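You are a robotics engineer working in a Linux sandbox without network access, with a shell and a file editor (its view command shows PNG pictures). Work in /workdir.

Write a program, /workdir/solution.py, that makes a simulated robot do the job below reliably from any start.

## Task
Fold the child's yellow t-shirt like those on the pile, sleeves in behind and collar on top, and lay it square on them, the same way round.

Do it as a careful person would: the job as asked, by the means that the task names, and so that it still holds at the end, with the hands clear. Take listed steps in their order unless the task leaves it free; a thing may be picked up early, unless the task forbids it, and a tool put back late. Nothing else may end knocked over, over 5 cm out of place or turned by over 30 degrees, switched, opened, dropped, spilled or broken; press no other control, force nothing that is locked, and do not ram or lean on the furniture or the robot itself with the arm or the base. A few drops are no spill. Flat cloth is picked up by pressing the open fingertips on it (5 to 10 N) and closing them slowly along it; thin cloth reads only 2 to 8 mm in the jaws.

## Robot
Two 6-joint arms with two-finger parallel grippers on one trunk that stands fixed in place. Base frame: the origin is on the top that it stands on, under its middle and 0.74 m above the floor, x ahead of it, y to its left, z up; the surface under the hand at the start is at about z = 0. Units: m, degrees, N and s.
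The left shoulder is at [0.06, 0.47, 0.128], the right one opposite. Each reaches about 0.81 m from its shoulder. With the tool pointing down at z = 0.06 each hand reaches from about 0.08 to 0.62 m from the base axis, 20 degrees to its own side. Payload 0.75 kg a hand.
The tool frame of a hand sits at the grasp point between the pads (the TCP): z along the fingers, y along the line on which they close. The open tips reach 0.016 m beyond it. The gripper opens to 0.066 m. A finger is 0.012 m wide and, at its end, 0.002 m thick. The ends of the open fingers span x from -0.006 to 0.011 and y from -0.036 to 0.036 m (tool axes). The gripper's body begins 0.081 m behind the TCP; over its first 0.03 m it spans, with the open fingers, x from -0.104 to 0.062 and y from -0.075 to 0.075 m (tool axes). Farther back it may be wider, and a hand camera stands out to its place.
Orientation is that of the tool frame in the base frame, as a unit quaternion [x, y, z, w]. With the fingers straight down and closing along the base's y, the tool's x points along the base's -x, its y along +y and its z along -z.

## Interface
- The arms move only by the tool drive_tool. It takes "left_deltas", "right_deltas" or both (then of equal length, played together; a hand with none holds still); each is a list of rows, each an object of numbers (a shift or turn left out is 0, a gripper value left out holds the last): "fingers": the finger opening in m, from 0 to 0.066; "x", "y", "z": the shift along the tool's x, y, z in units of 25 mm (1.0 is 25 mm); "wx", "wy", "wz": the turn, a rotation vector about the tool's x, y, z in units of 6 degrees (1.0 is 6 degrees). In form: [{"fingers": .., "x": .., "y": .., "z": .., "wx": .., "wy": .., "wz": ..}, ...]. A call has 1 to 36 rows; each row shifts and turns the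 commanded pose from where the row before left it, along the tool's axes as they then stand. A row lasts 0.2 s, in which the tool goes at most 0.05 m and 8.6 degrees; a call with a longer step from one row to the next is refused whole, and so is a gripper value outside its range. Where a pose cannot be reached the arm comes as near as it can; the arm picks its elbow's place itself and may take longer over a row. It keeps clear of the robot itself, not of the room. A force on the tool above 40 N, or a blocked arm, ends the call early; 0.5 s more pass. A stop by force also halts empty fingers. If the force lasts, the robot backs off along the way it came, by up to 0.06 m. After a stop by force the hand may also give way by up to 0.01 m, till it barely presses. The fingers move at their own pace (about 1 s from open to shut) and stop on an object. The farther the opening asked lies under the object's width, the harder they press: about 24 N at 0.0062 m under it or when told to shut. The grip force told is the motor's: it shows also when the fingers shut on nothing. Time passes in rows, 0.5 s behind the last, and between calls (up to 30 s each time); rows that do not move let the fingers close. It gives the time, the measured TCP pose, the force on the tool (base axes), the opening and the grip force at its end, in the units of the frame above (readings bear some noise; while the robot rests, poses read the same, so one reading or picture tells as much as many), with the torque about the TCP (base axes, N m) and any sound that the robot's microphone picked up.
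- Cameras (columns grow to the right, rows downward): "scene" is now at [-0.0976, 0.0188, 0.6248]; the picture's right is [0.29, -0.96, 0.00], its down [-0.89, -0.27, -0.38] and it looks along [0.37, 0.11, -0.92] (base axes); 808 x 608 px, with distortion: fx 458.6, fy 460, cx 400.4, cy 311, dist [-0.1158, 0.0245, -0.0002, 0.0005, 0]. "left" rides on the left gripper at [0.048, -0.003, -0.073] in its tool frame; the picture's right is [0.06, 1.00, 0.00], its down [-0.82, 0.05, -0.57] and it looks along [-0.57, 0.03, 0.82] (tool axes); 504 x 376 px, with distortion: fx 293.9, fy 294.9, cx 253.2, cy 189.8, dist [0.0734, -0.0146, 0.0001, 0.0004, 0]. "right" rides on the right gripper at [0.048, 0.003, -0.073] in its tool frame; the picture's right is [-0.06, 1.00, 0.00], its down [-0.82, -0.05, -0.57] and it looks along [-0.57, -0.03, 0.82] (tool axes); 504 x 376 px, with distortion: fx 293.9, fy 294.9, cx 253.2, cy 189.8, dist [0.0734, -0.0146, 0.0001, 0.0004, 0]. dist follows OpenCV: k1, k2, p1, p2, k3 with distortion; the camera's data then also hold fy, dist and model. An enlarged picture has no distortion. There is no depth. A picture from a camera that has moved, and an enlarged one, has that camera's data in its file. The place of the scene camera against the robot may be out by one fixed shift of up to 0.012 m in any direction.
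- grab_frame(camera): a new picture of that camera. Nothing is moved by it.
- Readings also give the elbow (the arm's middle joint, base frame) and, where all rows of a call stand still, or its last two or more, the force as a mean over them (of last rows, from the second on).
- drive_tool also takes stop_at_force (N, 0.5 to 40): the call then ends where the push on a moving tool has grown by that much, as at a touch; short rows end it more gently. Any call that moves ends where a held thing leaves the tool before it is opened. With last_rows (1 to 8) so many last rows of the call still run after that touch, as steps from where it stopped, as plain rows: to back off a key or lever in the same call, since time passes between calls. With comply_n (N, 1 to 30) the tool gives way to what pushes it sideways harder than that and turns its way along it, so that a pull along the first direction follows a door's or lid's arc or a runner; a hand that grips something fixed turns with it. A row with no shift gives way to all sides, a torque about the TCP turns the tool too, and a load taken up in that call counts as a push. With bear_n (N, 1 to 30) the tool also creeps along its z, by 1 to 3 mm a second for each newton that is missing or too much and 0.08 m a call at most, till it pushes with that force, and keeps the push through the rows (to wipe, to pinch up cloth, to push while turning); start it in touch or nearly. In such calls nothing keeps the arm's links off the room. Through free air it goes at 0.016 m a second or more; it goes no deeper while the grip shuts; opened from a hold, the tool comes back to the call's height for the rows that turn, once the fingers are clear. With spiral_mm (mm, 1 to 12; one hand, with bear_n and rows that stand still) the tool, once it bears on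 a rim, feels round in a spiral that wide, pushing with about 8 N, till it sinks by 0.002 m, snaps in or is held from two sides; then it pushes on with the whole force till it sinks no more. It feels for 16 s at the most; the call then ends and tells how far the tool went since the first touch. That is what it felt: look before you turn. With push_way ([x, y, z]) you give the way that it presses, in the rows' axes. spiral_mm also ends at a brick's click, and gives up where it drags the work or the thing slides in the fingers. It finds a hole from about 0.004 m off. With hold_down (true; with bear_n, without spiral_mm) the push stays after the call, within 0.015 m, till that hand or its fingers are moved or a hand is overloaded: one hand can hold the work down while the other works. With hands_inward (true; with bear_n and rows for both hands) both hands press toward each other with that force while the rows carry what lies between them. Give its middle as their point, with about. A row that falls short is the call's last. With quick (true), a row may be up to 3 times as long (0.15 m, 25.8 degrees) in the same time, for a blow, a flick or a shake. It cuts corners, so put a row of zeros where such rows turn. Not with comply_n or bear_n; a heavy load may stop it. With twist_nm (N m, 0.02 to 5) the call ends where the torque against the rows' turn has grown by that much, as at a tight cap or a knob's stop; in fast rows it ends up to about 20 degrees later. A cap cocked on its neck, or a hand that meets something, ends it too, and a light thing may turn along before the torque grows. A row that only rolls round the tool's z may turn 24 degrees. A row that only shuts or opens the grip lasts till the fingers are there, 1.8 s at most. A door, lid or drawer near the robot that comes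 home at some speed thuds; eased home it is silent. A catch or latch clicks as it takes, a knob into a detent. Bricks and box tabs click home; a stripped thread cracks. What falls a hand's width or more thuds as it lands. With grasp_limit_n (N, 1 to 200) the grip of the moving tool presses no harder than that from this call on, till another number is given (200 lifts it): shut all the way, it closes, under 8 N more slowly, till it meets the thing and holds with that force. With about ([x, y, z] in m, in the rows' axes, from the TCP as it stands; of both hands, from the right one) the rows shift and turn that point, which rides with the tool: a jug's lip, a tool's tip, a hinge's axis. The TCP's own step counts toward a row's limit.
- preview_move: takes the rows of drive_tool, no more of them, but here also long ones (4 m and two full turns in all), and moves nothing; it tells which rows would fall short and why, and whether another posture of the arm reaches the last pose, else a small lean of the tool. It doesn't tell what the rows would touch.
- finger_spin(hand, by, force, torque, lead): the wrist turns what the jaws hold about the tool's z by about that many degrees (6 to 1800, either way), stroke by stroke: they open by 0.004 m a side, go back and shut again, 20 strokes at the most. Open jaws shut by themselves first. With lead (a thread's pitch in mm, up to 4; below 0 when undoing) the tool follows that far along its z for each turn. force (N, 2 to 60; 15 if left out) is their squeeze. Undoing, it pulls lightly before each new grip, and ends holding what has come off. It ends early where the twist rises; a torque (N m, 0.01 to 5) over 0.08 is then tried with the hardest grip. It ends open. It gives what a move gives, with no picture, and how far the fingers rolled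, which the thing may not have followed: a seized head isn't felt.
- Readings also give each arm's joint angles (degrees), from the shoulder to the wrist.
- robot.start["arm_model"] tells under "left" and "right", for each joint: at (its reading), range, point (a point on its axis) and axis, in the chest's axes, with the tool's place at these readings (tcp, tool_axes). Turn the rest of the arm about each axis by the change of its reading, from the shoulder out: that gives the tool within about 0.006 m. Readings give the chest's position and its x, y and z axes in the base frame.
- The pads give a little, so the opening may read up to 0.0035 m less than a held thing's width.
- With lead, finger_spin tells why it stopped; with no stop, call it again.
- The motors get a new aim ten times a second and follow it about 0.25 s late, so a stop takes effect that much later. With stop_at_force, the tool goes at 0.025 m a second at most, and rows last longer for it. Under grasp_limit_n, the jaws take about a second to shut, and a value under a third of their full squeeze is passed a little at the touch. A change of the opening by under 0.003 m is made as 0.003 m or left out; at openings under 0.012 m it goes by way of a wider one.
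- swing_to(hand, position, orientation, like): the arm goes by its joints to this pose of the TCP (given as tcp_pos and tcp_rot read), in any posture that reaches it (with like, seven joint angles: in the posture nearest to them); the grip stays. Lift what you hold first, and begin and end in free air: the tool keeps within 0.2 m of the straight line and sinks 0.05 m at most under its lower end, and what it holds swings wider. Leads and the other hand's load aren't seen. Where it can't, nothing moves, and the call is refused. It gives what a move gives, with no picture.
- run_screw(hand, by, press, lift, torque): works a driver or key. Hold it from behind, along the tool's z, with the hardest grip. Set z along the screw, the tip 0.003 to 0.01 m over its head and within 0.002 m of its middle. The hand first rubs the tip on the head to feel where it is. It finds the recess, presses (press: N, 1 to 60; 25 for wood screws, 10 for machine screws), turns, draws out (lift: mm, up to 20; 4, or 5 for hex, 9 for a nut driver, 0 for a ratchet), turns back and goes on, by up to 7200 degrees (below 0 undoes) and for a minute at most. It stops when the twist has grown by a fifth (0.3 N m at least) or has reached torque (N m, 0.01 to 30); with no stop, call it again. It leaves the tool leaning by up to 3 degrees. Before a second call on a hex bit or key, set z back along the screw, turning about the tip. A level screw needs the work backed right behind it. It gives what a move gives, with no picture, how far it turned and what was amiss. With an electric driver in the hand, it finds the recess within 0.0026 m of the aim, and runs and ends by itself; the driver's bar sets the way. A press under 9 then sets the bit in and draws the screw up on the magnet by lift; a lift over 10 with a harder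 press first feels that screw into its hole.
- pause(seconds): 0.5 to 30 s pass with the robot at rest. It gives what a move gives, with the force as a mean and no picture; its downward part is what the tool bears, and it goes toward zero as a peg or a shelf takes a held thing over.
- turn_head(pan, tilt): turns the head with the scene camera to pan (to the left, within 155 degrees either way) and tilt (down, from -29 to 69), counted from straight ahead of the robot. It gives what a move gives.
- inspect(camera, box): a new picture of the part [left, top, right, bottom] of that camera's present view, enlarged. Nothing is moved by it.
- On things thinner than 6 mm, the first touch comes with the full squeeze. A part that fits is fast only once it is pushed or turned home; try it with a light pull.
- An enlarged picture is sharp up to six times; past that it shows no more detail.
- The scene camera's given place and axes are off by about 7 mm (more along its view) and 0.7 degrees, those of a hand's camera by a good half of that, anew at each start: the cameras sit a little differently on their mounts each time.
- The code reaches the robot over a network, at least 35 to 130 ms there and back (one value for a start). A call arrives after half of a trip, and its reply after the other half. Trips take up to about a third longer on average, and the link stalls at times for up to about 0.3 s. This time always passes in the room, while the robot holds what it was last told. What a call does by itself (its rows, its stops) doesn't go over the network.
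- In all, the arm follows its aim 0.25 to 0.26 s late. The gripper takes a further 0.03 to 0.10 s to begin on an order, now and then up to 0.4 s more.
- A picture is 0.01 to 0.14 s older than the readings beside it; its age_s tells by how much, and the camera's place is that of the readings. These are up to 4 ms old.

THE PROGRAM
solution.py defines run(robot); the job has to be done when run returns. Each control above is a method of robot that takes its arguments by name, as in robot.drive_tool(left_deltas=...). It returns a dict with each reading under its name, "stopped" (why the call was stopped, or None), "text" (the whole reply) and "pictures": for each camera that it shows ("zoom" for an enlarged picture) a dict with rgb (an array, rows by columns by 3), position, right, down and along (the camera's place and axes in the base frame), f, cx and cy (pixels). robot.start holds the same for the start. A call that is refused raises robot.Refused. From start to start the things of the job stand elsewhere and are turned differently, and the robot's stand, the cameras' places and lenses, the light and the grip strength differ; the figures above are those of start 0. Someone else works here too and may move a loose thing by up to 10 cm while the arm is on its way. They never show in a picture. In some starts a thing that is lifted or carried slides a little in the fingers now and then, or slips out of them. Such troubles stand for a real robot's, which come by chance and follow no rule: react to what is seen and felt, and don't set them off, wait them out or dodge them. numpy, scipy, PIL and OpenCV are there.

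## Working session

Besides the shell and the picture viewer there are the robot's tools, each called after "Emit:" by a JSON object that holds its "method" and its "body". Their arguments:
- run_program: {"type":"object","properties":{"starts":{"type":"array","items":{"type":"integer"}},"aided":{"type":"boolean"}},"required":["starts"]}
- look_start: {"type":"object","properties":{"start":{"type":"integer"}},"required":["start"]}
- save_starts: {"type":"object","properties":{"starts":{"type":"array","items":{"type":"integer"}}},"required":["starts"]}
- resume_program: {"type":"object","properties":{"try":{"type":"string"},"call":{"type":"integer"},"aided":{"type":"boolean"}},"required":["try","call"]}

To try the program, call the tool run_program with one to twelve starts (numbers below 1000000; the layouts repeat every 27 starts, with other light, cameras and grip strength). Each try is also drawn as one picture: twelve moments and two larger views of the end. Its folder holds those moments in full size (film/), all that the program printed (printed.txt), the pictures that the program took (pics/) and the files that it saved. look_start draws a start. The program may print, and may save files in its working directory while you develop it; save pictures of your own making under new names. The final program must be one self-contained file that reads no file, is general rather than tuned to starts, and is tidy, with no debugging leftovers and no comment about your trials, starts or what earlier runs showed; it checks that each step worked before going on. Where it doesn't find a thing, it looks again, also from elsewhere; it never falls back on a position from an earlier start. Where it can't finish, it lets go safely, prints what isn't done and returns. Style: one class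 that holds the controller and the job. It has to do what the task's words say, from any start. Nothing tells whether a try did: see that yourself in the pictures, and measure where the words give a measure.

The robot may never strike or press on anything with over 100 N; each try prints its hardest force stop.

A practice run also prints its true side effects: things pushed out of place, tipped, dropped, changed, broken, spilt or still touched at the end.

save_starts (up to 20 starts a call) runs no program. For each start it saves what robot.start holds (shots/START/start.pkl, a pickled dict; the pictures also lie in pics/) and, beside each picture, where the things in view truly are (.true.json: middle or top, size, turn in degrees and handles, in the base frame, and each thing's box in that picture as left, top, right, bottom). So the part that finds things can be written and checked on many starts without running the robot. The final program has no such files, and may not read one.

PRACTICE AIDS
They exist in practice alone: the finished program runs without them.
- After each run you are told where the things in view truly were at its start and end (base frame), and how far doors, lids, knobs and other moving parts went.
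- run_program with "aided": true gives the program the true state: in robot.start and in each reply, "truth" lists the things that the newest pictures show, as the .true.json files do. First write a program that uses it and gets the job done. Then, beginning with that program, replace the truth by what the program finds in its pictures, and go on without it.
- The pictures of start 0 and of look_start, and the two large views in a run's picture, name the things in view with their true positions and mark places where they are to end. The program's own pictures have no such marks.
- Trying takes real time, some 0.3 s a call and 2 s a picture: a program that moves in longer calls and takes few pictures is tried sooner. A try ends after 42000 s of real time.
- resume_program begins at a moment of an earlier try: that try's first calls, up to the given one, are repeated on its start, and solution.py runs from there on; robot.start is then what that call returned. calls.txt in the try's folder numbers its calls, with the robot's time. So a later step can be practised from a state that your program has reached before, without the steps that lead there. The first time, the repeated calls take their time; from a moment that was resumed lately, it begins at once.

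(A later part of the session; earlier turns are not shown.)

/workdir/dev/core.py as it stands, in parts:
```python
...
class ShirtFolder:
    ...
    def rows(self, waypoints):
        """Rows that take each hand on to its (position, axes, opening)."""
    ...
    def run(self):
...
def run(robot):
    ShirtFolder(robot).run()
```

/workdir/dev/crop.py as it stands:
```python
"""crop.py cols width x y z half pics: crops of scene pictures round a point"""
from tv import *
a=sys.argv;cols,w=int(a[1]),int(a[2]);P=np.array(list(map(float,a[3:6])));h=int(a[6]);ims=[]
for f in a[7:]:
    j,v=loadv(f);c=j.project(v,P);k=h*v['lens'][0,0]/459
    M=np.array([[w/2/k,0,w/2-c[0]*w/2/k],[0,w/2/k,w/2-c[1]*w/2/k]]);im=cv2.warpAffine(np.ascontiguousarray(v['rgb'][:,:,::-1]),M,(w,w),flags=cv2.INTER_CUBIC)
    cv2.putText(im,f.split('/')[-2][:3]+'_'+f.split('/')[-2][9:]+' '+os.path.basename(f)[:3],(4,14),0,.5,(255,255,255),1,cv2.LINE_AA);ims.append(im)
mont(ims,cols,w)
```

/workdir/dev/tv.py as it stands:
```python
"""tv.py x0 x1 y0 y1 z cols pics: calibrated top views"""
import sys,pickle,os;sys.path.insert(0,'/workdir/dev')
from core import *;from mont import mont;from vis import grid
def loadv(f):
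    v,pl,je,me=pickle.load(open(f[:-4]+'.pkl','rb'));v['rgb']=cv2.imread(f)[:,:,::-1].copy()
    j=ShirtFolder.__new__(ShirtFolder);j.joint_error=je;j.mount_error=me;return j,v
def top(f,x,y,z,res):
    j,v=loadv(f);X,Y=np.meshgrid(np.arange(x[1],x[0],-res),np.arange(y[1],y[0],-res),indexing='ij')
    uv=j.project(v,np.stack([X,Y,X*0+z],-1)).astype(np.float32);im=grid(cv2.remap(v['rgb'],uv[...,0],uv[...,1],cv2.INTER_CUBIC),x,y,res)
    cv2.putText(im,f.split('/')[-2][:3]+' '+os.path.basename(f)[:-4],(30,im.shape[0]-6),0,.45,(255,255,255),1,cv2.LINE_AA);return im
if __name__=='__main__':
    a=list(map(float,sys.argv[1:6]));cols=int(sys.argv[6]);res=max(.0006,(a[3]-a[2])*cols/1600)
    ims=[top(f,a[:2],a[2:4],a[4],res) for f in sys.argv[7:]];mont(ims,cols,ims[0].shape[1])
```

View /workdir/c.png

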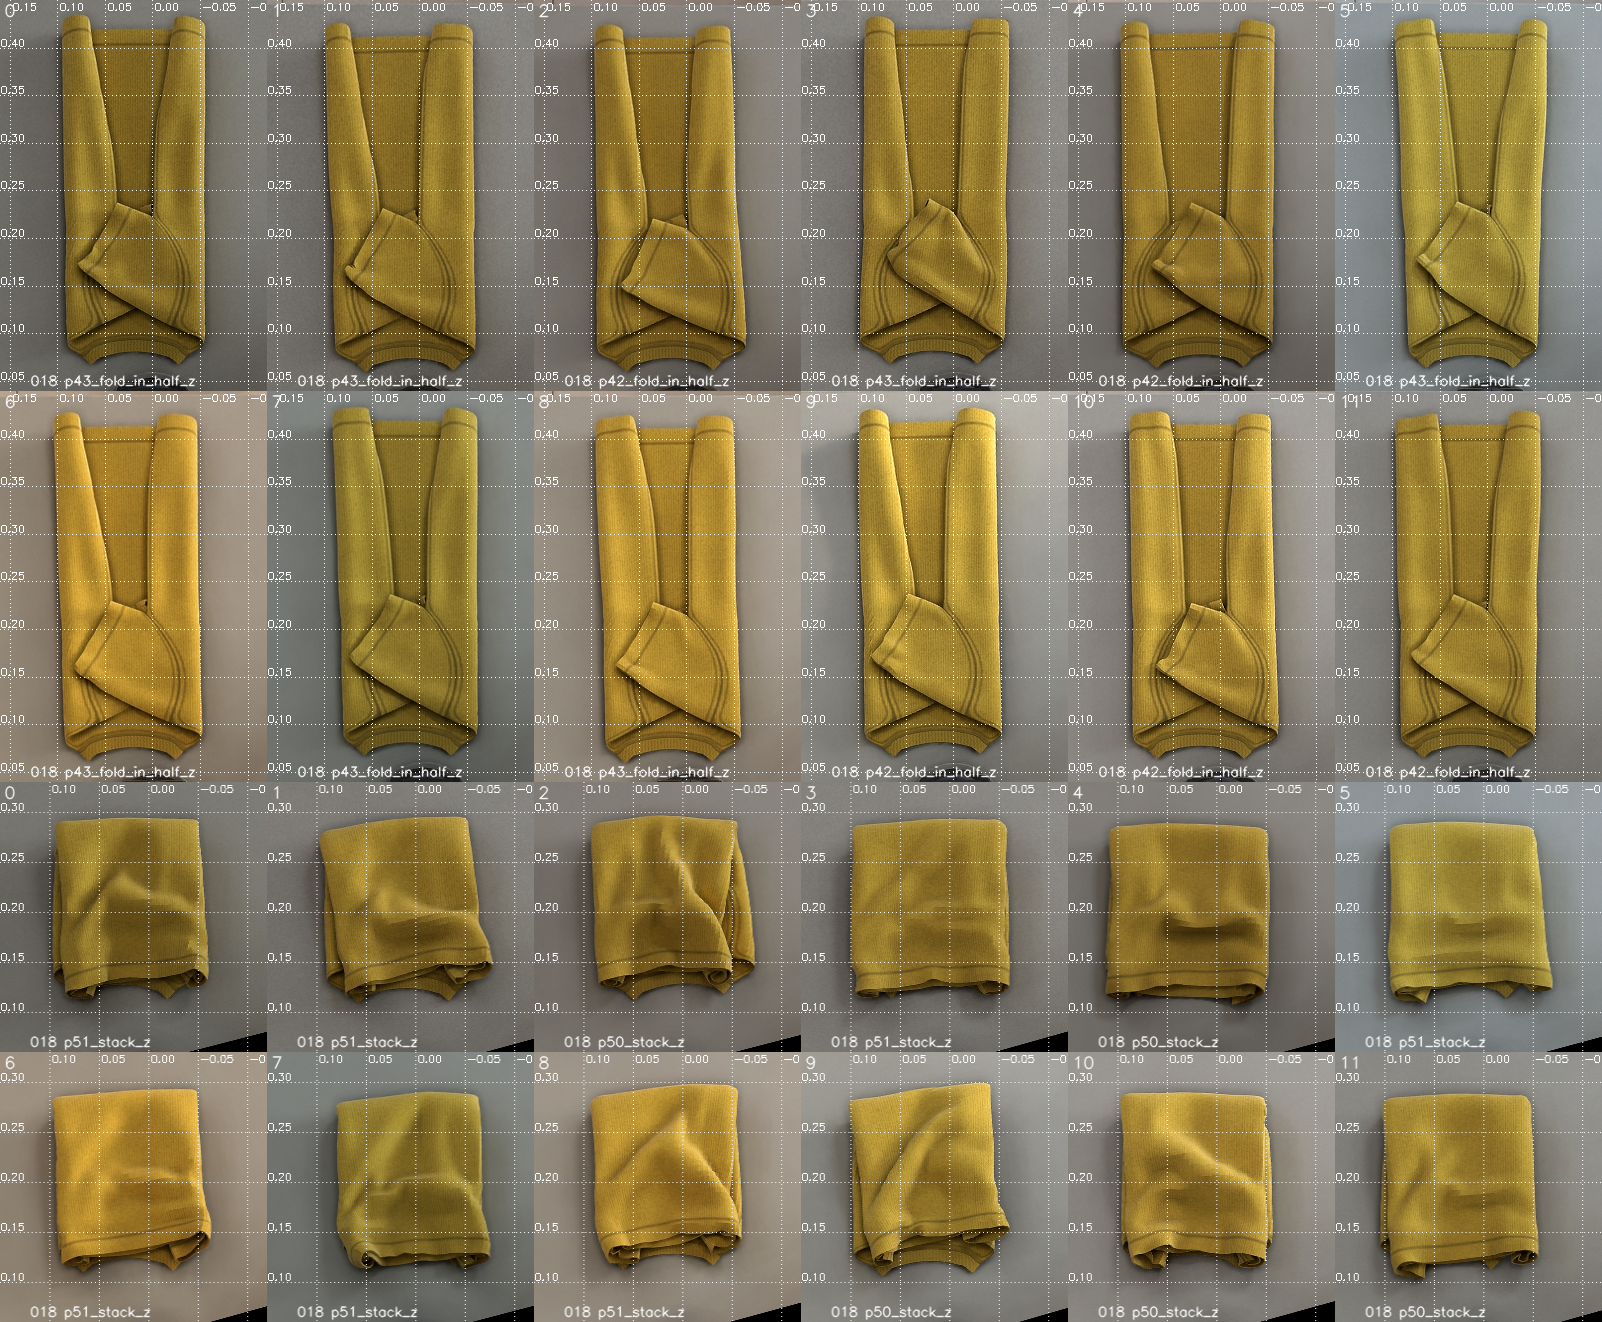

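View /workdir/m_over.png

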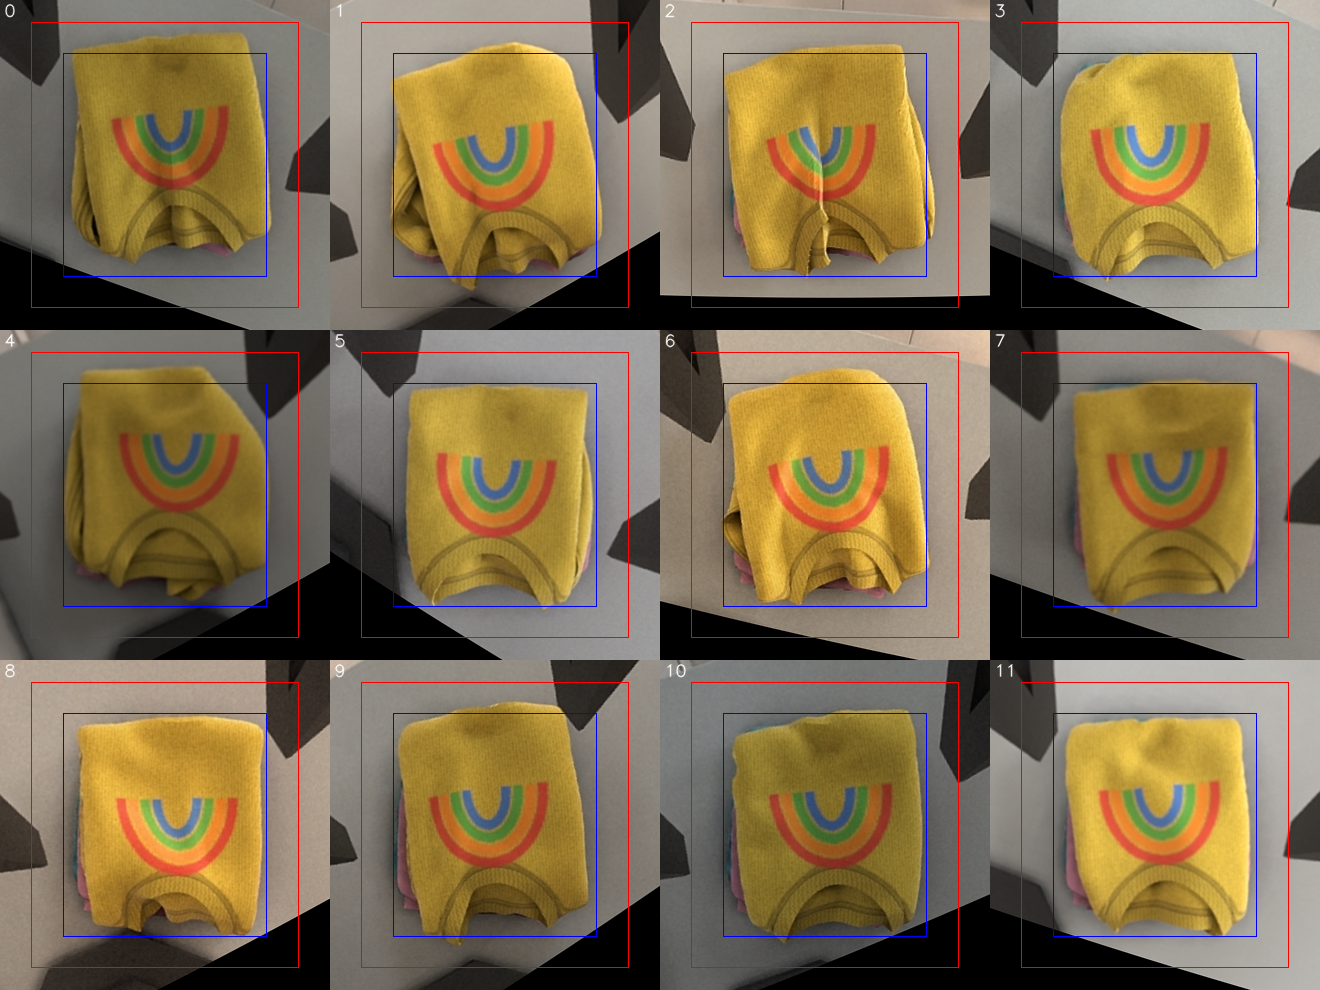

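```bash
cd /workdir/dev; ls ../runs/018_start1/*shut*png; python3 - <<'E'
import glob,cv2,numpy as np,subprocess
S=[1,2,9,4,5,11];rows=[]
def g(s,pat,i): return sorted(glob.glob(f'/workdir/runs/018_start{s}/p*_{pat}.png'))[i]
for pat,i in(('shut_l',1),('shut_r',1),('shut_l',2)):
    rows.append(np.hstack([cv2.resize(cv2.imread(g(s,pat,i))[60:330,110:400],(266,248),interpolation=cv2.INTER_CUBIC) for s in S]))
subprocess.run('python3 crop.py 6 266 .2 .02 .01 90 '+' '.join(g(s,'held_z',2) for s in S),shell=True);rows.insert(2,cv2.imread('/workdir/m.png'))
cv2.imwrite('/workdir/c.png',np.vstack(rows))
E
for i in 1 2 9 4 5 11; do echo $i; sed -n '/CHECKPOINT two/,/CHECKPOINT half/p' ../runs/018_start$i/log.txt | grep "FOLDED\|shut [lr]\|fold_in_h " | head -7 | cut -c1-100; done
```

```text
../runs/018_start1/p26_shut_r.png
../runs/018_start1/p36_shut_l.png
../runs/018_start1/p45_shut_l.png
../runs/018_start1/p46_shut_r.png
../runs/018_start1/p53_shut_l.png
1
FOLDED length=0.3503 width=0.1499 jut=0.0145 collar=[62 15  0] end=[412  23   0] ang=1.3 L [73 74 72
#102 shut l t123 r586 [396  76   3] e [-2 -6  7] F [-0.3, -0.4, 7.6] op 3.8 
#102 shut r t123 r586 [398 -30   7] e [-2  8 11] F [-1.6, -1.2, 10.6] op 2.9 
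#105 fold_in_h l t124 r631 [439  87  13] e [-6 -9  1] F [-9.7, 4.5, 0.6] op 3.8 
#105 fold_in_h r t124 r631 [442 -39  14] e [-7 10  2] F [-9.1, -5.0, 0.8] op 2.9 
#106 fold_in_h l t129 r736 [173  87  42] e [ 0 -3  2] F [2.4, -4.4, 2.6] op 3.8 
#106 fold_in_h r t129 r736 [174 -51  41] e [-1  4  1] F [0.8, 4.1, 2.4] op 2.9 
2
FOLDED length=0.3490 width=0.1469 jut=0.0152 collar=[62 16  0] end=[410  26   0] ang=1.7 L [78 77 73
#99 shut l t121 r559 [402  77   2] e [ 0 -3  6] F [-0.8, 1.1, 8.1] op 3.8 
#99 shut r t121 r559 [405 -24   2] e [0 6 6] F [4.8, 5.9, 9.4] op 3.6 
#102 fold_in_h l t123 r598 [446  85  14] e [-4 -5  2] F [-7.8, 4.7, -0.5] op 3.8 
#102 fold_in_h r t123 r598 [449 -29  15] e [-5  7  3] F [-11.2, -8.1, -0.5] op 3.6 
#103 fold_in_h l t128 r698 [175  81  41] e [ 3 -1  1] F [1.8, -2.4, 2.2] op 3.8 
#103 fold_in_h r t128 r698 [180 -42  40] e [4 2 0] F [1.7, 2.5, 2.4] op 3.6 
9
FOLDED length=0.3489 width=0.1418 jut=0.0137 collar=[69 21  0] end=[418  30   0] ang=1.4 L [71 71 70
#105 shut l t117 r460 [408  87   0] e [-1 -2  4] F [-1.9, 2.0, 5.8] op 3.6 
#105 shut r t117 r460 [410 -22   6] e [-3  9 10] F [-2.4, -0.3, 8.7] op 2.8 
#108 fold_in_h l t118 r489 [447  95  12] e [-3 -3  0] F [-10.3, 5.4, 0.5] op 3.4 
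#108 fold_in_h r t118 r489 [448 -33  16] e [-5  5  4] F [-9.8, -7.8, -0.1] op 2.8 
#109 fold_in_h l t123 r584 [175  91  42] e [3 0 2] F [1.1, -2.3, 3.4] op 3.4 
#109 fold_in_h r t123 r584 [179 -45  41] e [3 0 1] F [1.3, 2.1, 2.3] op 2.8 
4
FOLDED length=0.3500 width=0.1577 jut=0.0140 collar=[65 25  0] end=[415  25   0] ang=-0.0 L [79 79 7
#103 shut l t128 r699 [401  90  -1] e [-1 -4  3] F [-3.6, 2.9, 7.2] op 3.7 
#103 shut r t128 r699 [405 -40   5] e [3 5 9] F [-3.7, -4.4, 9.5] op 6.8 
#106 fold_in_h l t130 r730 [444  97  13] e [-3 -5  1] F [-8.5, 5.2, 0.3] op 3.7 
#106 fold_in_h r t130 r730 [442 -48  14] e [-5  5  2] F [-10.6, -5.8, 0.9] op 3.1 
#107 fold_in_h l t134 r826 [176 100  42] e [ 2 -2  2] F [1.2, -1.5, 3.1] op 3.7 
#107 fold_in_h r t134 r826 [176 -53  41] e [2 0 1] F [2.0, 2.0, 2.9] op 3.1 
5
FOLDED length=0.3480 width=0.1446 jut=0.0150 collar=[66 17  0] end=[414  17   0] ang=-0.0 L [66 67 6
#103 shut l t126 r650 [401  75   2] e [ 0 -4  6] F [0.5, -0.7, 6.8] op 6.7 
#103 shut r t126 r650 [402 -42   1] e [1 2 5] F [-0.9, -2.5, 6.7] op 3.8 
#106 fold_in_h l t128 r684 [442  84  14] e [-3 -4  2] F [-9.6, 5.8, 0.6] op 6.5 
#106 fold_in_h r t128 r684 [445 -50  15] e [0 2 3] F [-9.5, -6.2, 0.9] op 3.6 
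#107 fold_in_h l t133 r774 [176  86  44] e [ 2 -2  4] F [1.8, -2.9, 2.4] op 6.5 
#107 fold_in_h r t133 r774 [176 -52  44] e [3 0 4] F [1.4, 3.1, 1.5] op 3.6 
11
FOLDED length=0.3470 width=0.1450 jut=0.0150 collar=[67 21  0] end=[414  21   0] ang=0.0 L [70 71 70
#100 shut l t126 r718 [400  75   3] e [-1 -5  7] F [0.1, -0.3, 7.8] op 5.5 
#100 shut r t126 r718 [398 -33   4] e [-3  5  8] F [-1.3, -0.9, 8.3] op 6.7 
#103 fold_in_h l t128 r759 [440  83  14] e [-4 -5  2] F [-9.0, 6.1, 0.8] op 5.5 
#103 fold_in_h r t128 r759 [439 -41  14] e [-5  5  2] F [-10.3, -8.8, -0.5] op 4.8 
#104 fold_in_h l t133 r845 [176  86  41] e [ 2 -2  1] F [1.4, -2.5, 3.0] op 5.5 
#104 fold_in_h r t133 r845 [176 -45  42] e [2 1 2] F [0.5, 3.4, 4.0] op 4.8 
```

View /workdir/c.png

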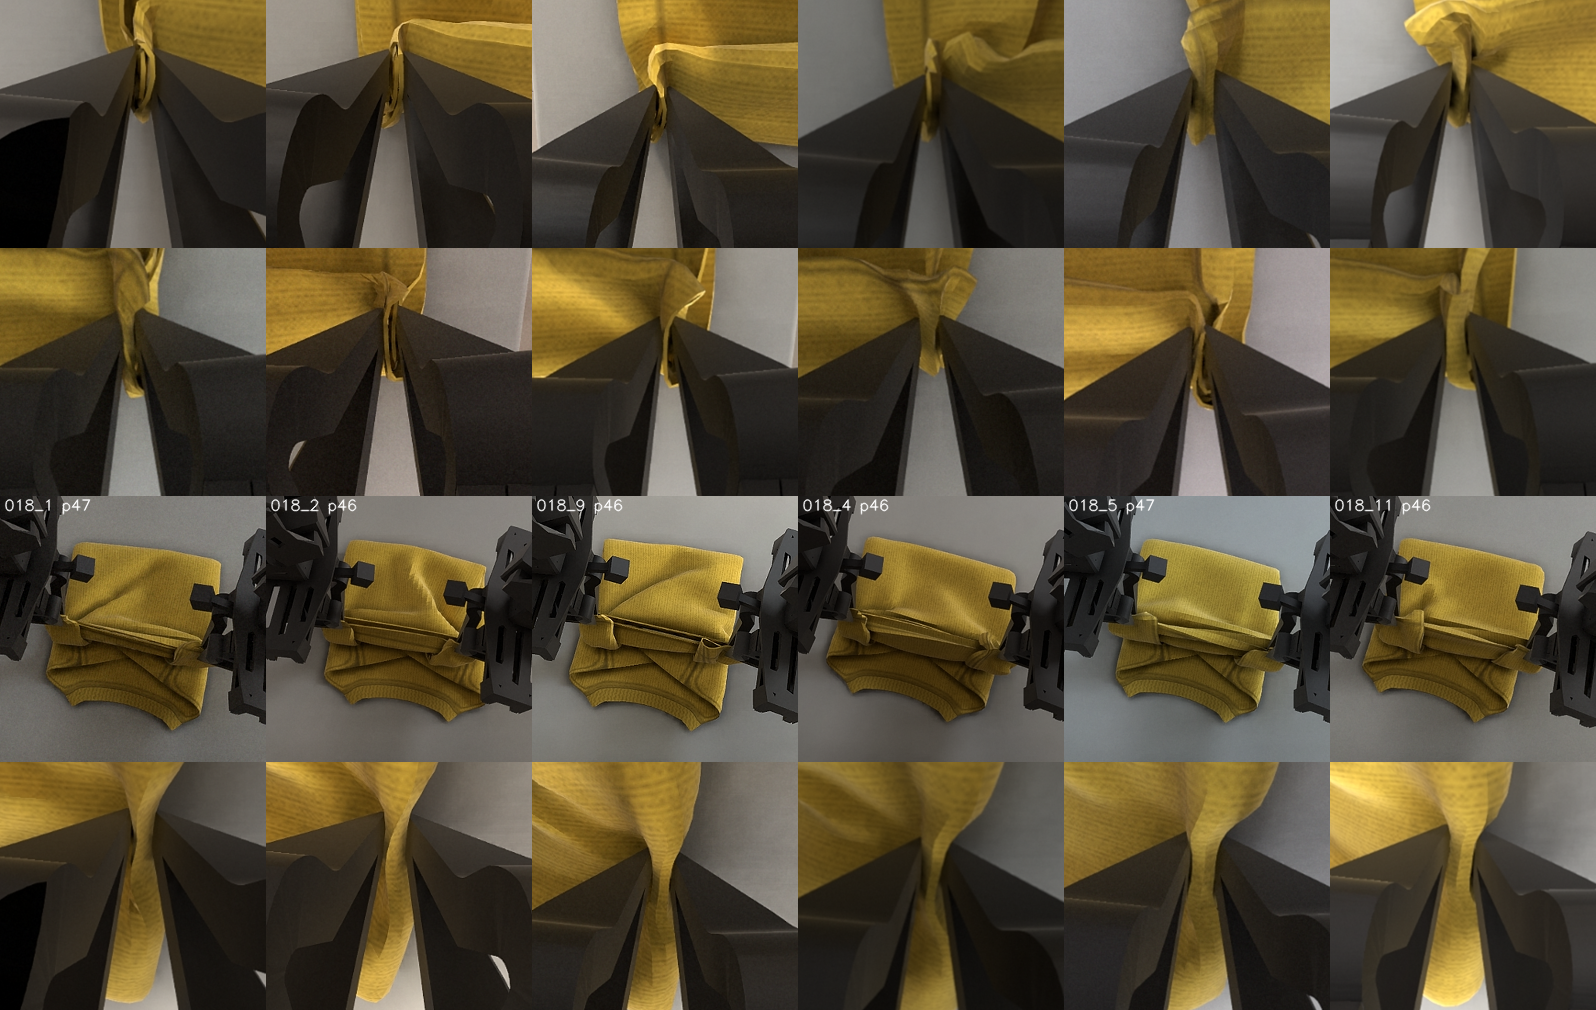

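```bash
cd /workdir/dev && cat -n core.py | sed -n 1,420p
```

```text
     1	"""Folds the yellow t-shirt like those on the pile and lays it square on top of them."""
     2	import cv2
     3	import numpy as np
     4	from scipy.ndimage import binary_fill_holes, map_coordinates
     5	from scipy.optimize import least_squares
     6	from scipy.spatial.transform import Rotation
     7	
     8	HANDS = ("left", "right")
     9	UP = np.array([0.0, 0.0, 1.0])
    10	LEVEL = np.array([1.0, 1.0, 0.0])
    11	TIP = np.array([0.0, 0.0, 0.016])       # fingertips in the tool frame
    12	OPEN = 0.066
    13	FLAT_Z, STRIP_Z, PACKET_Z = 0.002, 0.008, 0.015     # height of the shirt's outline: open, sides in, halved
    14	RIM = 0.7                               # height of the pile's outline, as a part of its whole height
    15	GRID = np.stack(np.meshgrid(np.arange(0.0, 0.6, 0.001), np.arange(-0.45, 0.65, 0.001), 0.0,
    16	                            indexing="ij"), -1)[:, :, 0]
    17	
    18	
    19	def heading(degrees):
    20	    return np.array([np.cos(np.radians(degrees)), np.sin(np.radians(degrees)), 0.0])
    21	
    22	
    23	def bearing(vector):
    24	    return np.degrees(np.arctan2(vector[1], vector[0]))
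    25	
    26	
    27	def turn(rotvec):
    28	    return cv2.Rodrigues(np.asarray(rotvec, float))[0]
    29	
    30	
    31	def rotvec(matrix):
    32	    return Rotation.from_matrix(matrix).as_rotvec()
    33	
    34	
    35	def fingers_down(yaw, tilt=0.0, toward=0.0):
    36	    """Tool axes: the hand camera faces the heading yaw, the fingers lean by tilt to the heading toward."""
    37	    return turn(np.radians(tilt) * heading(toward - 90)) @ turn(np.radians(yaw) * UP) @ np.diag([-1.0, 1.0, -1.0])
    38	
    39	
    40	def grown(mask, cells):
    41	    return cv2.distanceTransform((~mask).astype(np.uint8), cv2.DIST_L2, 5) <= cells
    42	
    43	
    44	def shrunk(mask, cells):
    45	    return ~grown(~mask, cells)
    46	
    47	
    48	def patches(mask):
    49	    """The connected parts of a mask, largest first."""
    50	    _, labels, stats, _ = cv2.connectedComponentsWithStats(mask.astype(np.uint8))
    51	    return [labels == label + 1 for label in np.argsort(-stats[1:, cv2.CC_STAT_AREA])[:6]] or [mask]
    52	
    53	
    54	def require(condition, trouble):
    55	    if not condition:
    56	        raise RuntimeError(trouble)
    57	
    58	
    59	class ShirtFolder:
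    60	    """Poses are the true ones of the point between the fingertips, as (position, axes).
    61	
    62	    Directions called "along" run from the collar down the shirt, "across" to the left of that.
    63	    """
    64	
    65	    def __init__(self, robot):
    66	        self.robot = robot
    67	        self.state = robot.start
    68	        self.model = robot.start["arm_model"]
    69	        self.chest = np.array(robot.start["chest position"], float)
    70	        self.joint_error = {hand: np.zeros(7) for hand in HANDS}
    71	        self.mount_error = {camera: np.zeros(6) for camera in HANDS + ("scene",)}
    72	        self.lag_sums = {hand: np.tile([[0.1, 0.0, 0.0], [0.0, 0.02, 0.0]], (7, 1, 1)) for hand in HANDS}
    73	        self.command, self.goal, self.trim, self.posture, self.drift = {}, {}, {}, {}, {}
    74	        self.trail = {}                 # for each hand that holds cloth, its way since it took hold
    75	        self.overview = self.shirt = self.pile = None
    76	        for hand in HANDS:
    77	            self.command[hand] = self.reading(hand)
    78	            self.resync(hand)
    79	
    80	    # ---------------------------------------------------------------- kinematics
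    81	
    82	    def joints(self, hand):
    83	        return np.radians(self.state[hand + "_joint angles"])
    84	
    85	    def chain(self, hand, joints):
    86	        """The tool's pose, and a point and the axis of each joint, at these joint angles."""
    87	        model = self.model[hand]
    88	        axes, shift = np.eye(3), self.chest
    89	        hinges = []
    90	        for angle, point, axis in zip(joints - np.radians(model["at"]), np.array(model["point"]), np.array(model["axis"])):
    91	            hinges.append((axes @ point + shift, axes @ axis))
    92	            step = turn(angle * axis)
    93	            shift, axes = shift + axes @ (point - step @ point), axes @ step
    94	        return axes @ model["tcp"] + shift, axes @ np.transpose(model["tool_axes"]), np.array(hinges)
    95	
    96	    @staticmethod
    97	    def displacement(hinges, angles):
    98	        """The rigid motion that the hand makes when the joints turn on by these angles."""
    99	        axes, shift = np.eye(3), np.zeros(3)
   100	        for (point, axis), angle in zip(hinges, angles):
   101	            step = turn(angle * axis)
   102	            shift, axes = shift + axes @ (point - step @ point), axes @ step
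   103	        return shift, axes
   104	
   105	    def solve(self, hand, position, axes, joints):
   106	        """Joint angles near the given ones for a pose of the tool."""
   107	        for _ in range(6):
   108	            at, turned, hinges = self.chain(hand, joints)
   109	            miss = np.r_[position - at, 0.2 * rotvec(axes @ turned.T)]
   110	            slope = np.c_[np.cross(hinges[:, 1], at - hinges[:, 0]), 0.2 * hinges[:, 1]]
   111	            joints = joints + slope @ np.linalg.solve(slope.T @ slope + 1e-4 * np.eye(6), miss)
   112	        return joints
   113	
   114	    def reading(self, hand):
   115	        return np.array(self.state[hand + "_tcp_pos"]), Rotation.from_quat(self.state[hand + "_tcp_rot"]).as_matrix()
   116	
   117	    def pose(self, hand):
   118	        position, axes = self.reading(hand)
   119	        shift, turned = self.displacement(self.chain(hand, self.joints(hand))[2], self.joint_error[hand])
   120	        return turned @ (position + axes @ TIP) + shift, turned @ axes
   121	
   122	    def resync(self, hand):
   123	        """Makes the hand's goal the pose that it has."""
   124	        self.goal[hand], self.posture[hand] = self.pose(hand), self.joints(hand) + self.joint_error[hand]
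   125	        self.trim[hand], self.drift[hand] = np.zeros(3), np.zeros(7)
   126	
   127	    def loads(self, hand):
   128	        """What makes each joint rest off its aim: the way it last turned (friction) and the hand's lever (weight)."""
   129	        position, _, hinges = self.chain(hand, self.posture[hand])
   130	        lever = np.cross(hinges[:, 1], (hinges[5, 0] + position) / 2 - hinges[:, 0])[:, 2]
   131	        return np.c_[self.drift[hand], lever]
   132	
   133	    def learn_lag(self, hand):
   134	        """Adds how far the joints now rest from their aim to the least-squares sums that predict it."""
   135	        joints, loads = self.joints(hand), self.loads(hand)
   136	        position, axes, _ = self.chain(hand, joints)
   137	        (at, turned), (aim, aim_axes) = self.reading(hand), self.command[hand]
   138	        lag = joints - self.solve(hand, position + aim - at, aim_axes @ turned.T @ axes, joints)
   139	        self.lag_sums[hand] += loads[:, :, None] * np.c_[loads, lag][:, None, :]
   140	
   141	    def aim(self, hand, position, axes):
   142	        """The pose to command next, so that the fingertips truly come to this one."""
   143	        position = position + self.trim[hand] - axes @ TIP
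   144	        before, self.posture[hand] = self.posture[hand], self.solve(hand, position, axes, self.posture[hand])
   145	        self.drift[hand] = np.clip(self.drift[hand] + (self.posture[hand] - before) / np.radians(0.5), -1, 1)
   146	        sums = self.lag_sums[hand]
   147	        lag = (np.linalg.solve(sums[..., :2], sums[..., 2:])[..., 0] * self.loads(hand)).sum(1)
   148	        shift, turned = self.displacement(self.chain(hand, self.posture[hand])[2], -self.joint_error[hand] - lag)
   149	        return turned @ position + shift, turned @ axes
   150	
   151	    # ---------------------------------------------------------------- motion
   152	
   153	    def rows(self, waypoints):
   154	        """Rows that take each hand on to its (position, axes, opening)."""
   155	        steps = {}
   156	        for hand, (position, axes, _) in waypoints.items():
   157	            (start, turned), self.command[hand] = self.command[hand], self.aim(hand, position, axes)
   158	            steps[hand] = turned.T @ (self.command[hand][0] - start), rotvec(turned.T @ self.command[hand][1])
   159	            self.goal[hand] = position, axes
   160	        count = 1 + int(max(max(np.linalg.norm(shift) / 0.049, np.degrees(np.linalg.norm(swing)) / 8.4)
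   161	                            for shift, swing in steps.values()))
   162	        rows = [{} for _ in range(count)]
   163	        for hand, (shift, swing) in steps.items():
   164	            for index, row in enumerate(rows):
   165	                step = np.r_[turn(-swing * index / count) @ shift / 0.025, np.degrees(swing) / 6] / count
   166	                row[hand] = dict(zip(("x", "y", "z", "wx", "wy", "wz"), step.round(5).tolist()))
   167	                if waypoints[hand][2] is not None:
   168	                    row[hand]["fingers"] = round(float(waypoints[hand][2]), 5)
   169	        return rows
   170	
   171	    def follow(self, paths):
   172	        """Plays equally long lists of (position, axes, opening), one for each hand; None keeps the opening."""
   173	        waypoints = [dict(zip(paths, points)) for points in zip(*paths.values())]
   174	        while waypoints:
   175	            part = waypoints[:20]
   176	            rows = [row for points in part for row in self.rows(points)]
   177	            if not all(self.drive({hand: [row[hand] for row in rows[first:first + 36]] for hand in paths})
   178	                       for first in range(0, len(rows), 36)):
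   179	                misses = [max(np.linalg.norm(self.goal[hand][0] - points[hand][0]) for hand in paths) for points in part]
   180	                require(min(misses) < 0.03, "the place is out of the arm's reach")
   181	                part = part[:np.argmin(misses) + 1]
   182	            for hand in set(paths) & set(self.trail):
   183	                self.trail[hand] += [points[hand][:2] for points in part]
   184	            require(all(map(self.holds, self.trail)), "the cloth slipped out of the fingers")
   185	            waypoints = waypoints[len(part):]
   186	
   187	    def drive(self, rows):
   188	        """Sends rows to the arms; tells whether all of them could be reached."""
   189	        self.state = self.robot.drive_tool(**{hand + "_deltas": deltas for hand, deltas in rows.items()})
   190	        short = self.state["stopped"] or "out of reach" in self.state["text"]
   191	        if short:
   192	            for hand in rows:
   193	                self.command[hand] = self.reading(hand)
   194	                self.resync(hand)
   195	        require(not self.state["stopped"], f"the arm was stopped ({self.state['stopped']})")
   196	        return not short
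   197	
   198	    def move(self, goals, step=0.035):
   199	        """Takes each hand straight to its (position, axes, opening); None keeps the axes or the opening."""
   200	        spans = {}
   201	        for hand, (position, axes, _) in goals.items():
   202	            start, turned = self.goal[hand]
   203	            spans[hand] = position - start, np.zeros(3) if axes is None else rotvec(axes @ turned.T)
   204	        count = 1 + int(max(max(np.linalg.norm(shift) / step, np.degrees(np.linalg.norm(swing)) / 6.5)
   205	                            for shift, swing in spans.values()))
   206	        self.follow({hand: [(self.goal[hand][0] + shift * part, turn(swing * part) @ self.goal[hand][1], goals[hand][2])
   207	                            for part in np.arange(1, count + 1) / count]
   208	                     for hand, (shift, swing) in spans.items()})
   209	        for hand, (position, _, _) in goals.items():
   210	            if position[2] > 0.035 and hand not in self.trail:
   211	                self.learn_lag(hand)
   212	
   213	    def shift(self, hands, by, step=0.02):
   214	        self.move({hand: (self.goal[hand][0] + by, None, None) for hand in hands}, step)
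   215	
   216	    def settle(self, hands):
   217	        """Takes out what is left between the goal and the hand."""
   218	        for _ in range(2):
   219	            misses = {hand: self.goal[hand][0] - self.pose(hand)[0] for hand in hands}
   220	            misses = {hand: miss for hand, miss in misses.items() if np.linalg.norm(miss) > 0.0025}
   221	            if not misses:
   222	                return
   223	            for hand, miss in misses.items():
   224	                self.trim[hand] = np.clip(self.trim[hand] + 0.7 * miss, -0.015, 0.015)
   225	            self.follow({hand: [(*self.goal[hand], None)] for hand in misses})
   226	
   227	    def park(self, hands=HANDS):
   228	        """Takes the hands up and aside, out of the scene camera's view of the work."""
   229	        goals = {}
   230	        for hand in hands:
   231	            side = 1 if hand == "left" else -1
   232	            self.trim[hand] = np.zeros(3)
   233	            goals[hand] = np.array([0.33, side * 0.30, 0.24]), fingers_down(-35 * side), OPEN
   234	        self.move(goals, 0.04)
   235	
   236	    # ---------------------------------------------------------------- gripping
   237	
   238	    def holds(self, hand):
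   239	        return self.state[hand + "_opening"] > 0.0007
   240	
   241	    def press(self, hands, force):
   242	        """Lowers the fingertips till they bear with about this force, beyond the 3 N that friction shows."""
   243	        for _ in range(5):
   244	            missing = {hand: force + 3 - self.state[hand + "_ft_force"][2] for hand in hands}
   245	            deeper = {hand: [(self.goal[hand][0] - UP * min(0.0013 * miss, 0.006), self.goal[hand][1], None)]
   246	                      for hand, miss in missing.items() if miss > 1.2}
   247	            if not deeper:
   248	                return
   249	            self.follow(deeper)
   250	
   251	    def touch_down(self, grips, opening, force, mask, height):
   252	        """Sets the open fingers of each hand down at its (position, axes), if the shirt still lies as in the mask."""
   253	        rest = {hand: position + UP * abs(axes[2, 1]) * opening / 2 for hand, (position, axes) in grips.items()}
   254	        self.move({hand: (rest[hand] + 0.09 * UP, grips[hand][1], opening) for hand in grips}, 0.04)
   255	        self.shift(grips, -0.05 * UP)
   256	        self.settle(grips)
   257	        strayed = self.cloth(self.picture("scene"), height) & ~grown(mask, 7)
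   258	        require(strayed.sum() < 400, "the shirt was moved")
   259	        self.follow({hand: [(rest[hand] + over * UP, grips[hand][1], None) for over in (0.028, 0.016, 0.006, -0.004)]
   260	                     for hand in grips})
   261	        self.press(grips, force)
   262	
   263	    def shut(self, hands):
   264	        self.drive({hand: [{"fingers": 0.0}] for hand in hands})
   265	        require(all(map(self.holds, hands)), "the fingers got no hold of the cloth")
   266	        for hand in hands:
   267	            self.trail[hand], self.trim[hand] = [self.pose(hand)], np.zeros(3)
   268	
   269	    def release(self, hands, opening):
   270	        for hand in hands:
   271	            self.trail.pop(hand, None)
   272	        self.drive({hand: [{"fingers": opening}] for hand in hands})
   273	
   274	    def back_out(self):
   275	        """Lays held cloth back where it was taken up, lets go, and takes the hands clear."""
   276	        trails, self.trail = self.trail, {}
   277	        if any(map(self.holds, trails)):
   278	            self.follow({hand: [(*pose, None) for pose in trail[::-1]] for hand, trail in trails.items()})
   279	        low = [hand for hand in HANDS if self.goal[hand][0][2] < 0.15]
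   280	        if low:
   281	            self.release(low, 0.03)
   282	            self.shift(low, 0.09 * UP)
   283	        self.park()
   284	
   285	    @staticmethod
   286	    def arch(start, end, height, rows, bulge=0.0):
   287	        """Points of an arched path, with the part of the way that each has come."""
   288	        parts = np.linspace(0, 1, rows + 1)[1:]
   289	        parts = (parts + (1 - np.cos(np.pi * parts)) / 2) / 2
   290	        lift = UP * (height - (start[2] + end[2]) / 2) + bulge
   291	        return [(start + (end - start) * part + lift * np.sin(np.pi * part), part) for part in parts]
   292	
   293	    # ---------------------------------------------------------------- cameras
   294	
   295	    def picture(self, camera, box=None):
   296	        """A picture with the camera's place as the robot gives it."""
   297	        reply = self.robot.inspect(camera=camera, box=box) if box else self.robot.grab_frame(camera=camera)
   298	        shot = next(iter(reply["pictures"].values()))
   299	        lens = np.array([[shot["f"], 0, shot["cx"]], [0, shot.get("fy", shot["f"]), shot["cy"]], [0, 0, 1]])
   300	        axes = Rotation.from_matrix(np.transpose([shot["right"], shot["down"], shot["along"]])).as_matrix()
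   301	        hinges = self.chain(camera, self.joints(camera))[2] if camera in HANDS else None
   302	        return dict(camera=camera, rgb=shot["rgb"], lens=lens, dist=np.array(shot.get("dist", np.zeros(5)), float),
   303	                    given=(np.array(shot["position"]), axes), hinges=hinges)
   304	
   305	    def place(self, view):
   306	        """The true position and axes of the camera that took the picture."""
   307	        position, axes = view["given"]
   308	        error = self.mount_error[view["camera"]]
   309	        position, axes = position + axes @ error[3:], axes @ turn(error[:3])
   310	        if view["hinges"] is None:
   311	            return position, axes
   312	        shift, turned = self.displacement(view["hinges"], self.joint_error[view["camera"]])
   313	        return turned @ position + shift, turned @ axes
   314	
   315	    def project(self, view, points):
   316	        position, axes = self.place(view)
   317	        local = (points - position) @ axes
   318	        flat = local[..., :2] / np.maximum(local[..., 2:], 1e-6)
   319	        square = np.minimum((flat ** 2).sum(-1, keepdims=True), 2.0)
   320	        flat = flat * (1 + view["dist"][0] * square + view["dist"][1] * square ** 2)
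   321	        return flat * np.diag(view["lens"])[:2] + view["lens"][:2, 2]
   322	
   323	    def meet(self, view, rays, height):
   324	        """Where rays of the camera meet a level plane."""
   325	        position, axes = self.place(view)
   326	        rays = rays @ axes.T
   327	        return position + rays * ((height - position[2]) / rays[:, 2:])
   328	
   329	    def from_above(self, view, image, height):
   330	        """The image laid out on the millimetre grid of a level plane."""
   331	        pixels = self.project(view, GRID + height * UP).astype(np.float32)
   332	        return cv2.remap(image, pixels[..., 0], pixels[..., 1], cv2.INTER_LINEAR)
   333	
   334	    def footprint(self, view, mask, *heights):
   335	        """The grid cells that a thing covers, given its mask in a picture and the heights of its rim."""
   336	        cells = np.all([self.from_above(view, mask.astype(np.uint8) * 255, height) > 127 for height in heights], 0)
   337	        return grown(shrunk(cells, 1.5), 1.5)
   338	
   339	    def close_up(self, points, margin=0.04):
   340	        """An enlarged scene picture of the surroundings of these points."""
   341	        corners = np.array(np.meshgrid(*zip(points.min(0) - margin * LEVEL, points.max(0) + margin))).reshape(3, -1).T
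   342	        pixels, size = self.project(self.overview, corners), self.overview["rgb"].shape[1::-1]
   343	        return self.picture("scene", np.r_[pixels.min(0).clip(0, size), pixels.max(0).clip(0, size)].astype(int).tolist())
   344	
   345	    # ---------------------------------------------------------------- seeing the shirt
   346	
   347	    @staticmethod
   348	    def yellow(rgb):
   349	        hue, saturation, value = cv2.split(cv2.cvtColor(cv2.GaussianBlur(rgb, (0, 0), 0.7), cv2.COLOR_RGB2HSV))
   350	        return (hue > 14) & (hue < 36) & (saturation > 120) & (value > 40)
   351	
   352	    def cloth(self, view, *heights):
   353	        """The grid cells that the yellow shirt covers."""
   354	        return binary_fill_holes(patches(self.footprint(view, self.yellow(view["rgb"]), *heights))[0])
   355	
   356	    def look(self, *heights):
   357	        """Finds the shirt in the whole scene, then takes its outline from an enlarged picture."""
   358	        self.overview = self.picture("scene")
   359	        mask = self.cloth(self.overview, *heights)
   360	        require(mask.sum() > 8000, "the yellow shirt is not in sight")
   361	        return self.cloth(self.close_up(GRID[mask] + heights[0] * UP), *heights)
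   362	
   363	    @staticmethod
   364	    def edge(points, along, side, first, last):
   365	        """A point on the left (side 1) or right edge between two parts of the length, and the edge's direction."""
   366	        across = np.cross(UP, along)
   367	        u, v = points @ along, side * points @ across
   368	        stations = u.min() + np.ptp(u) * np.linspace(first, last, 9)
   369	        reach = side * np.array([v[np.abs(u - station) < 0.003].max() for station in stations])
   370	        slope = np.polyfit(stations, reach, 1)[0]
   371	        return stations.mean() * along + reach.mean() * across, heading(bearing(along + slope * across))
   372	
   373	    def rectangle(self, mask, along):
   374	        """The rectangle that a folded shirt fills, and how far cloth juts out of it."""
   375	        left, right = (self.edge(GRID[mask], along, side, 0.2, 0.85)[0] for side in (1, -1))
   376	        across, middle = np.cross(UP, along), (left + right) / 2
   377	        u, v = (GRID[mask] - middle) @ along, (GRID[mask] - middle) @ across
   378	        near, far, width = u.min(), u[np.abs(v) < 0.015].max(initial=0), (left - right) @ across
   379	        return dict(along=along, across=across, length=far - near, width=width, mask=mask,
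   380	                    collar=middle + near * along, end=middle + far * along, centre=middle + (near + far) / 2 * along,
   381	                    jut=max(np.abs(v).max() - width / 2, u.max() - far))
   382	
   383	    def measure_folded(self, height):
   384	        """The rectangle of the shirt with its sides folded in, running midway between these."""
   385	        mask, along = self.look(height), self.shirt["along"]
   386	        for _ in range(3):
   387	            along = heading(bearing(sum(self.edge(GRID[mask], along, side, 0.2, 0.85)[1] for side in (1, -1))))
   388	        return self.rectangle(mask, along)
   389	
   390	    def measure_laid(self):
   391	        """The rectangle of the shirt on the pile, running as the pile does."""
   392	        top = self.pile["top"]
   393	        mask = self.cloth(self.close_up(GRID[self.pile["mask"]] + top * UP, 0.06), top + 0.006, top + 0.018)
   394	        require(mask.sum() > 8000, "the shirt is not seen on the pile")
   395	        return self.rectangle(mask, self.pile["along"])
   396	
   397	    def measure_open_shirt(self, mask):
   398	        """The direction and half the body's width of the shirt as it lies spread out."""
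   399	        points = GRID[mask]
   400	        centre, sample, filled = points.mean(0), points[::37], mask.astype(np.float32)
   401	
   402	        def symmetry(angle):
   403	            across = heading(angle + 90)
   404	            mirrored = sample - 2 * np.outer((sample - centre) @ across, across)
   405	            return map_coordinates(filled, ((mirrored - GRID[0, 0]) * 1000).T[:2], order=1).mean()
   406	
   407	        angle = max(np.arange(0, 180, 3.0), key=symmetry)
   408	        angle = max(angle + np.arange(-3, 3, 0.2), key=symmetry)
   409	        require(len(points) > 30000 and symmetry(angle) > 0.9, "the shirt is not seen lying spread out")
   410	        along, across = heading(angle), heading(angle + 90)
   411	        sleeve = points[np.argmax(np.abs((points - centre) @ across))]
   412	        along = along * np.sign((centre - sleeve) @ along)
   413	        left, right = (self.edge(points, along, side, 0.6, 0.95)[0] for side in (1, -1))
   414	        return dict(along=along, half_width=np.linalg.norm(left - right) / 2)
   415	
   416	    # ---------------------------------------------------------------- seeing the pile
   417	
   418	    def tints(self, view):
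   419	        """The picture's colours relative to the bare table's, scaled to full brightness."""
   420	        rgb = cv2.GaussianBlur(view["rgb"], (0, 0), 1.0).astype(np.float32) + 4
```

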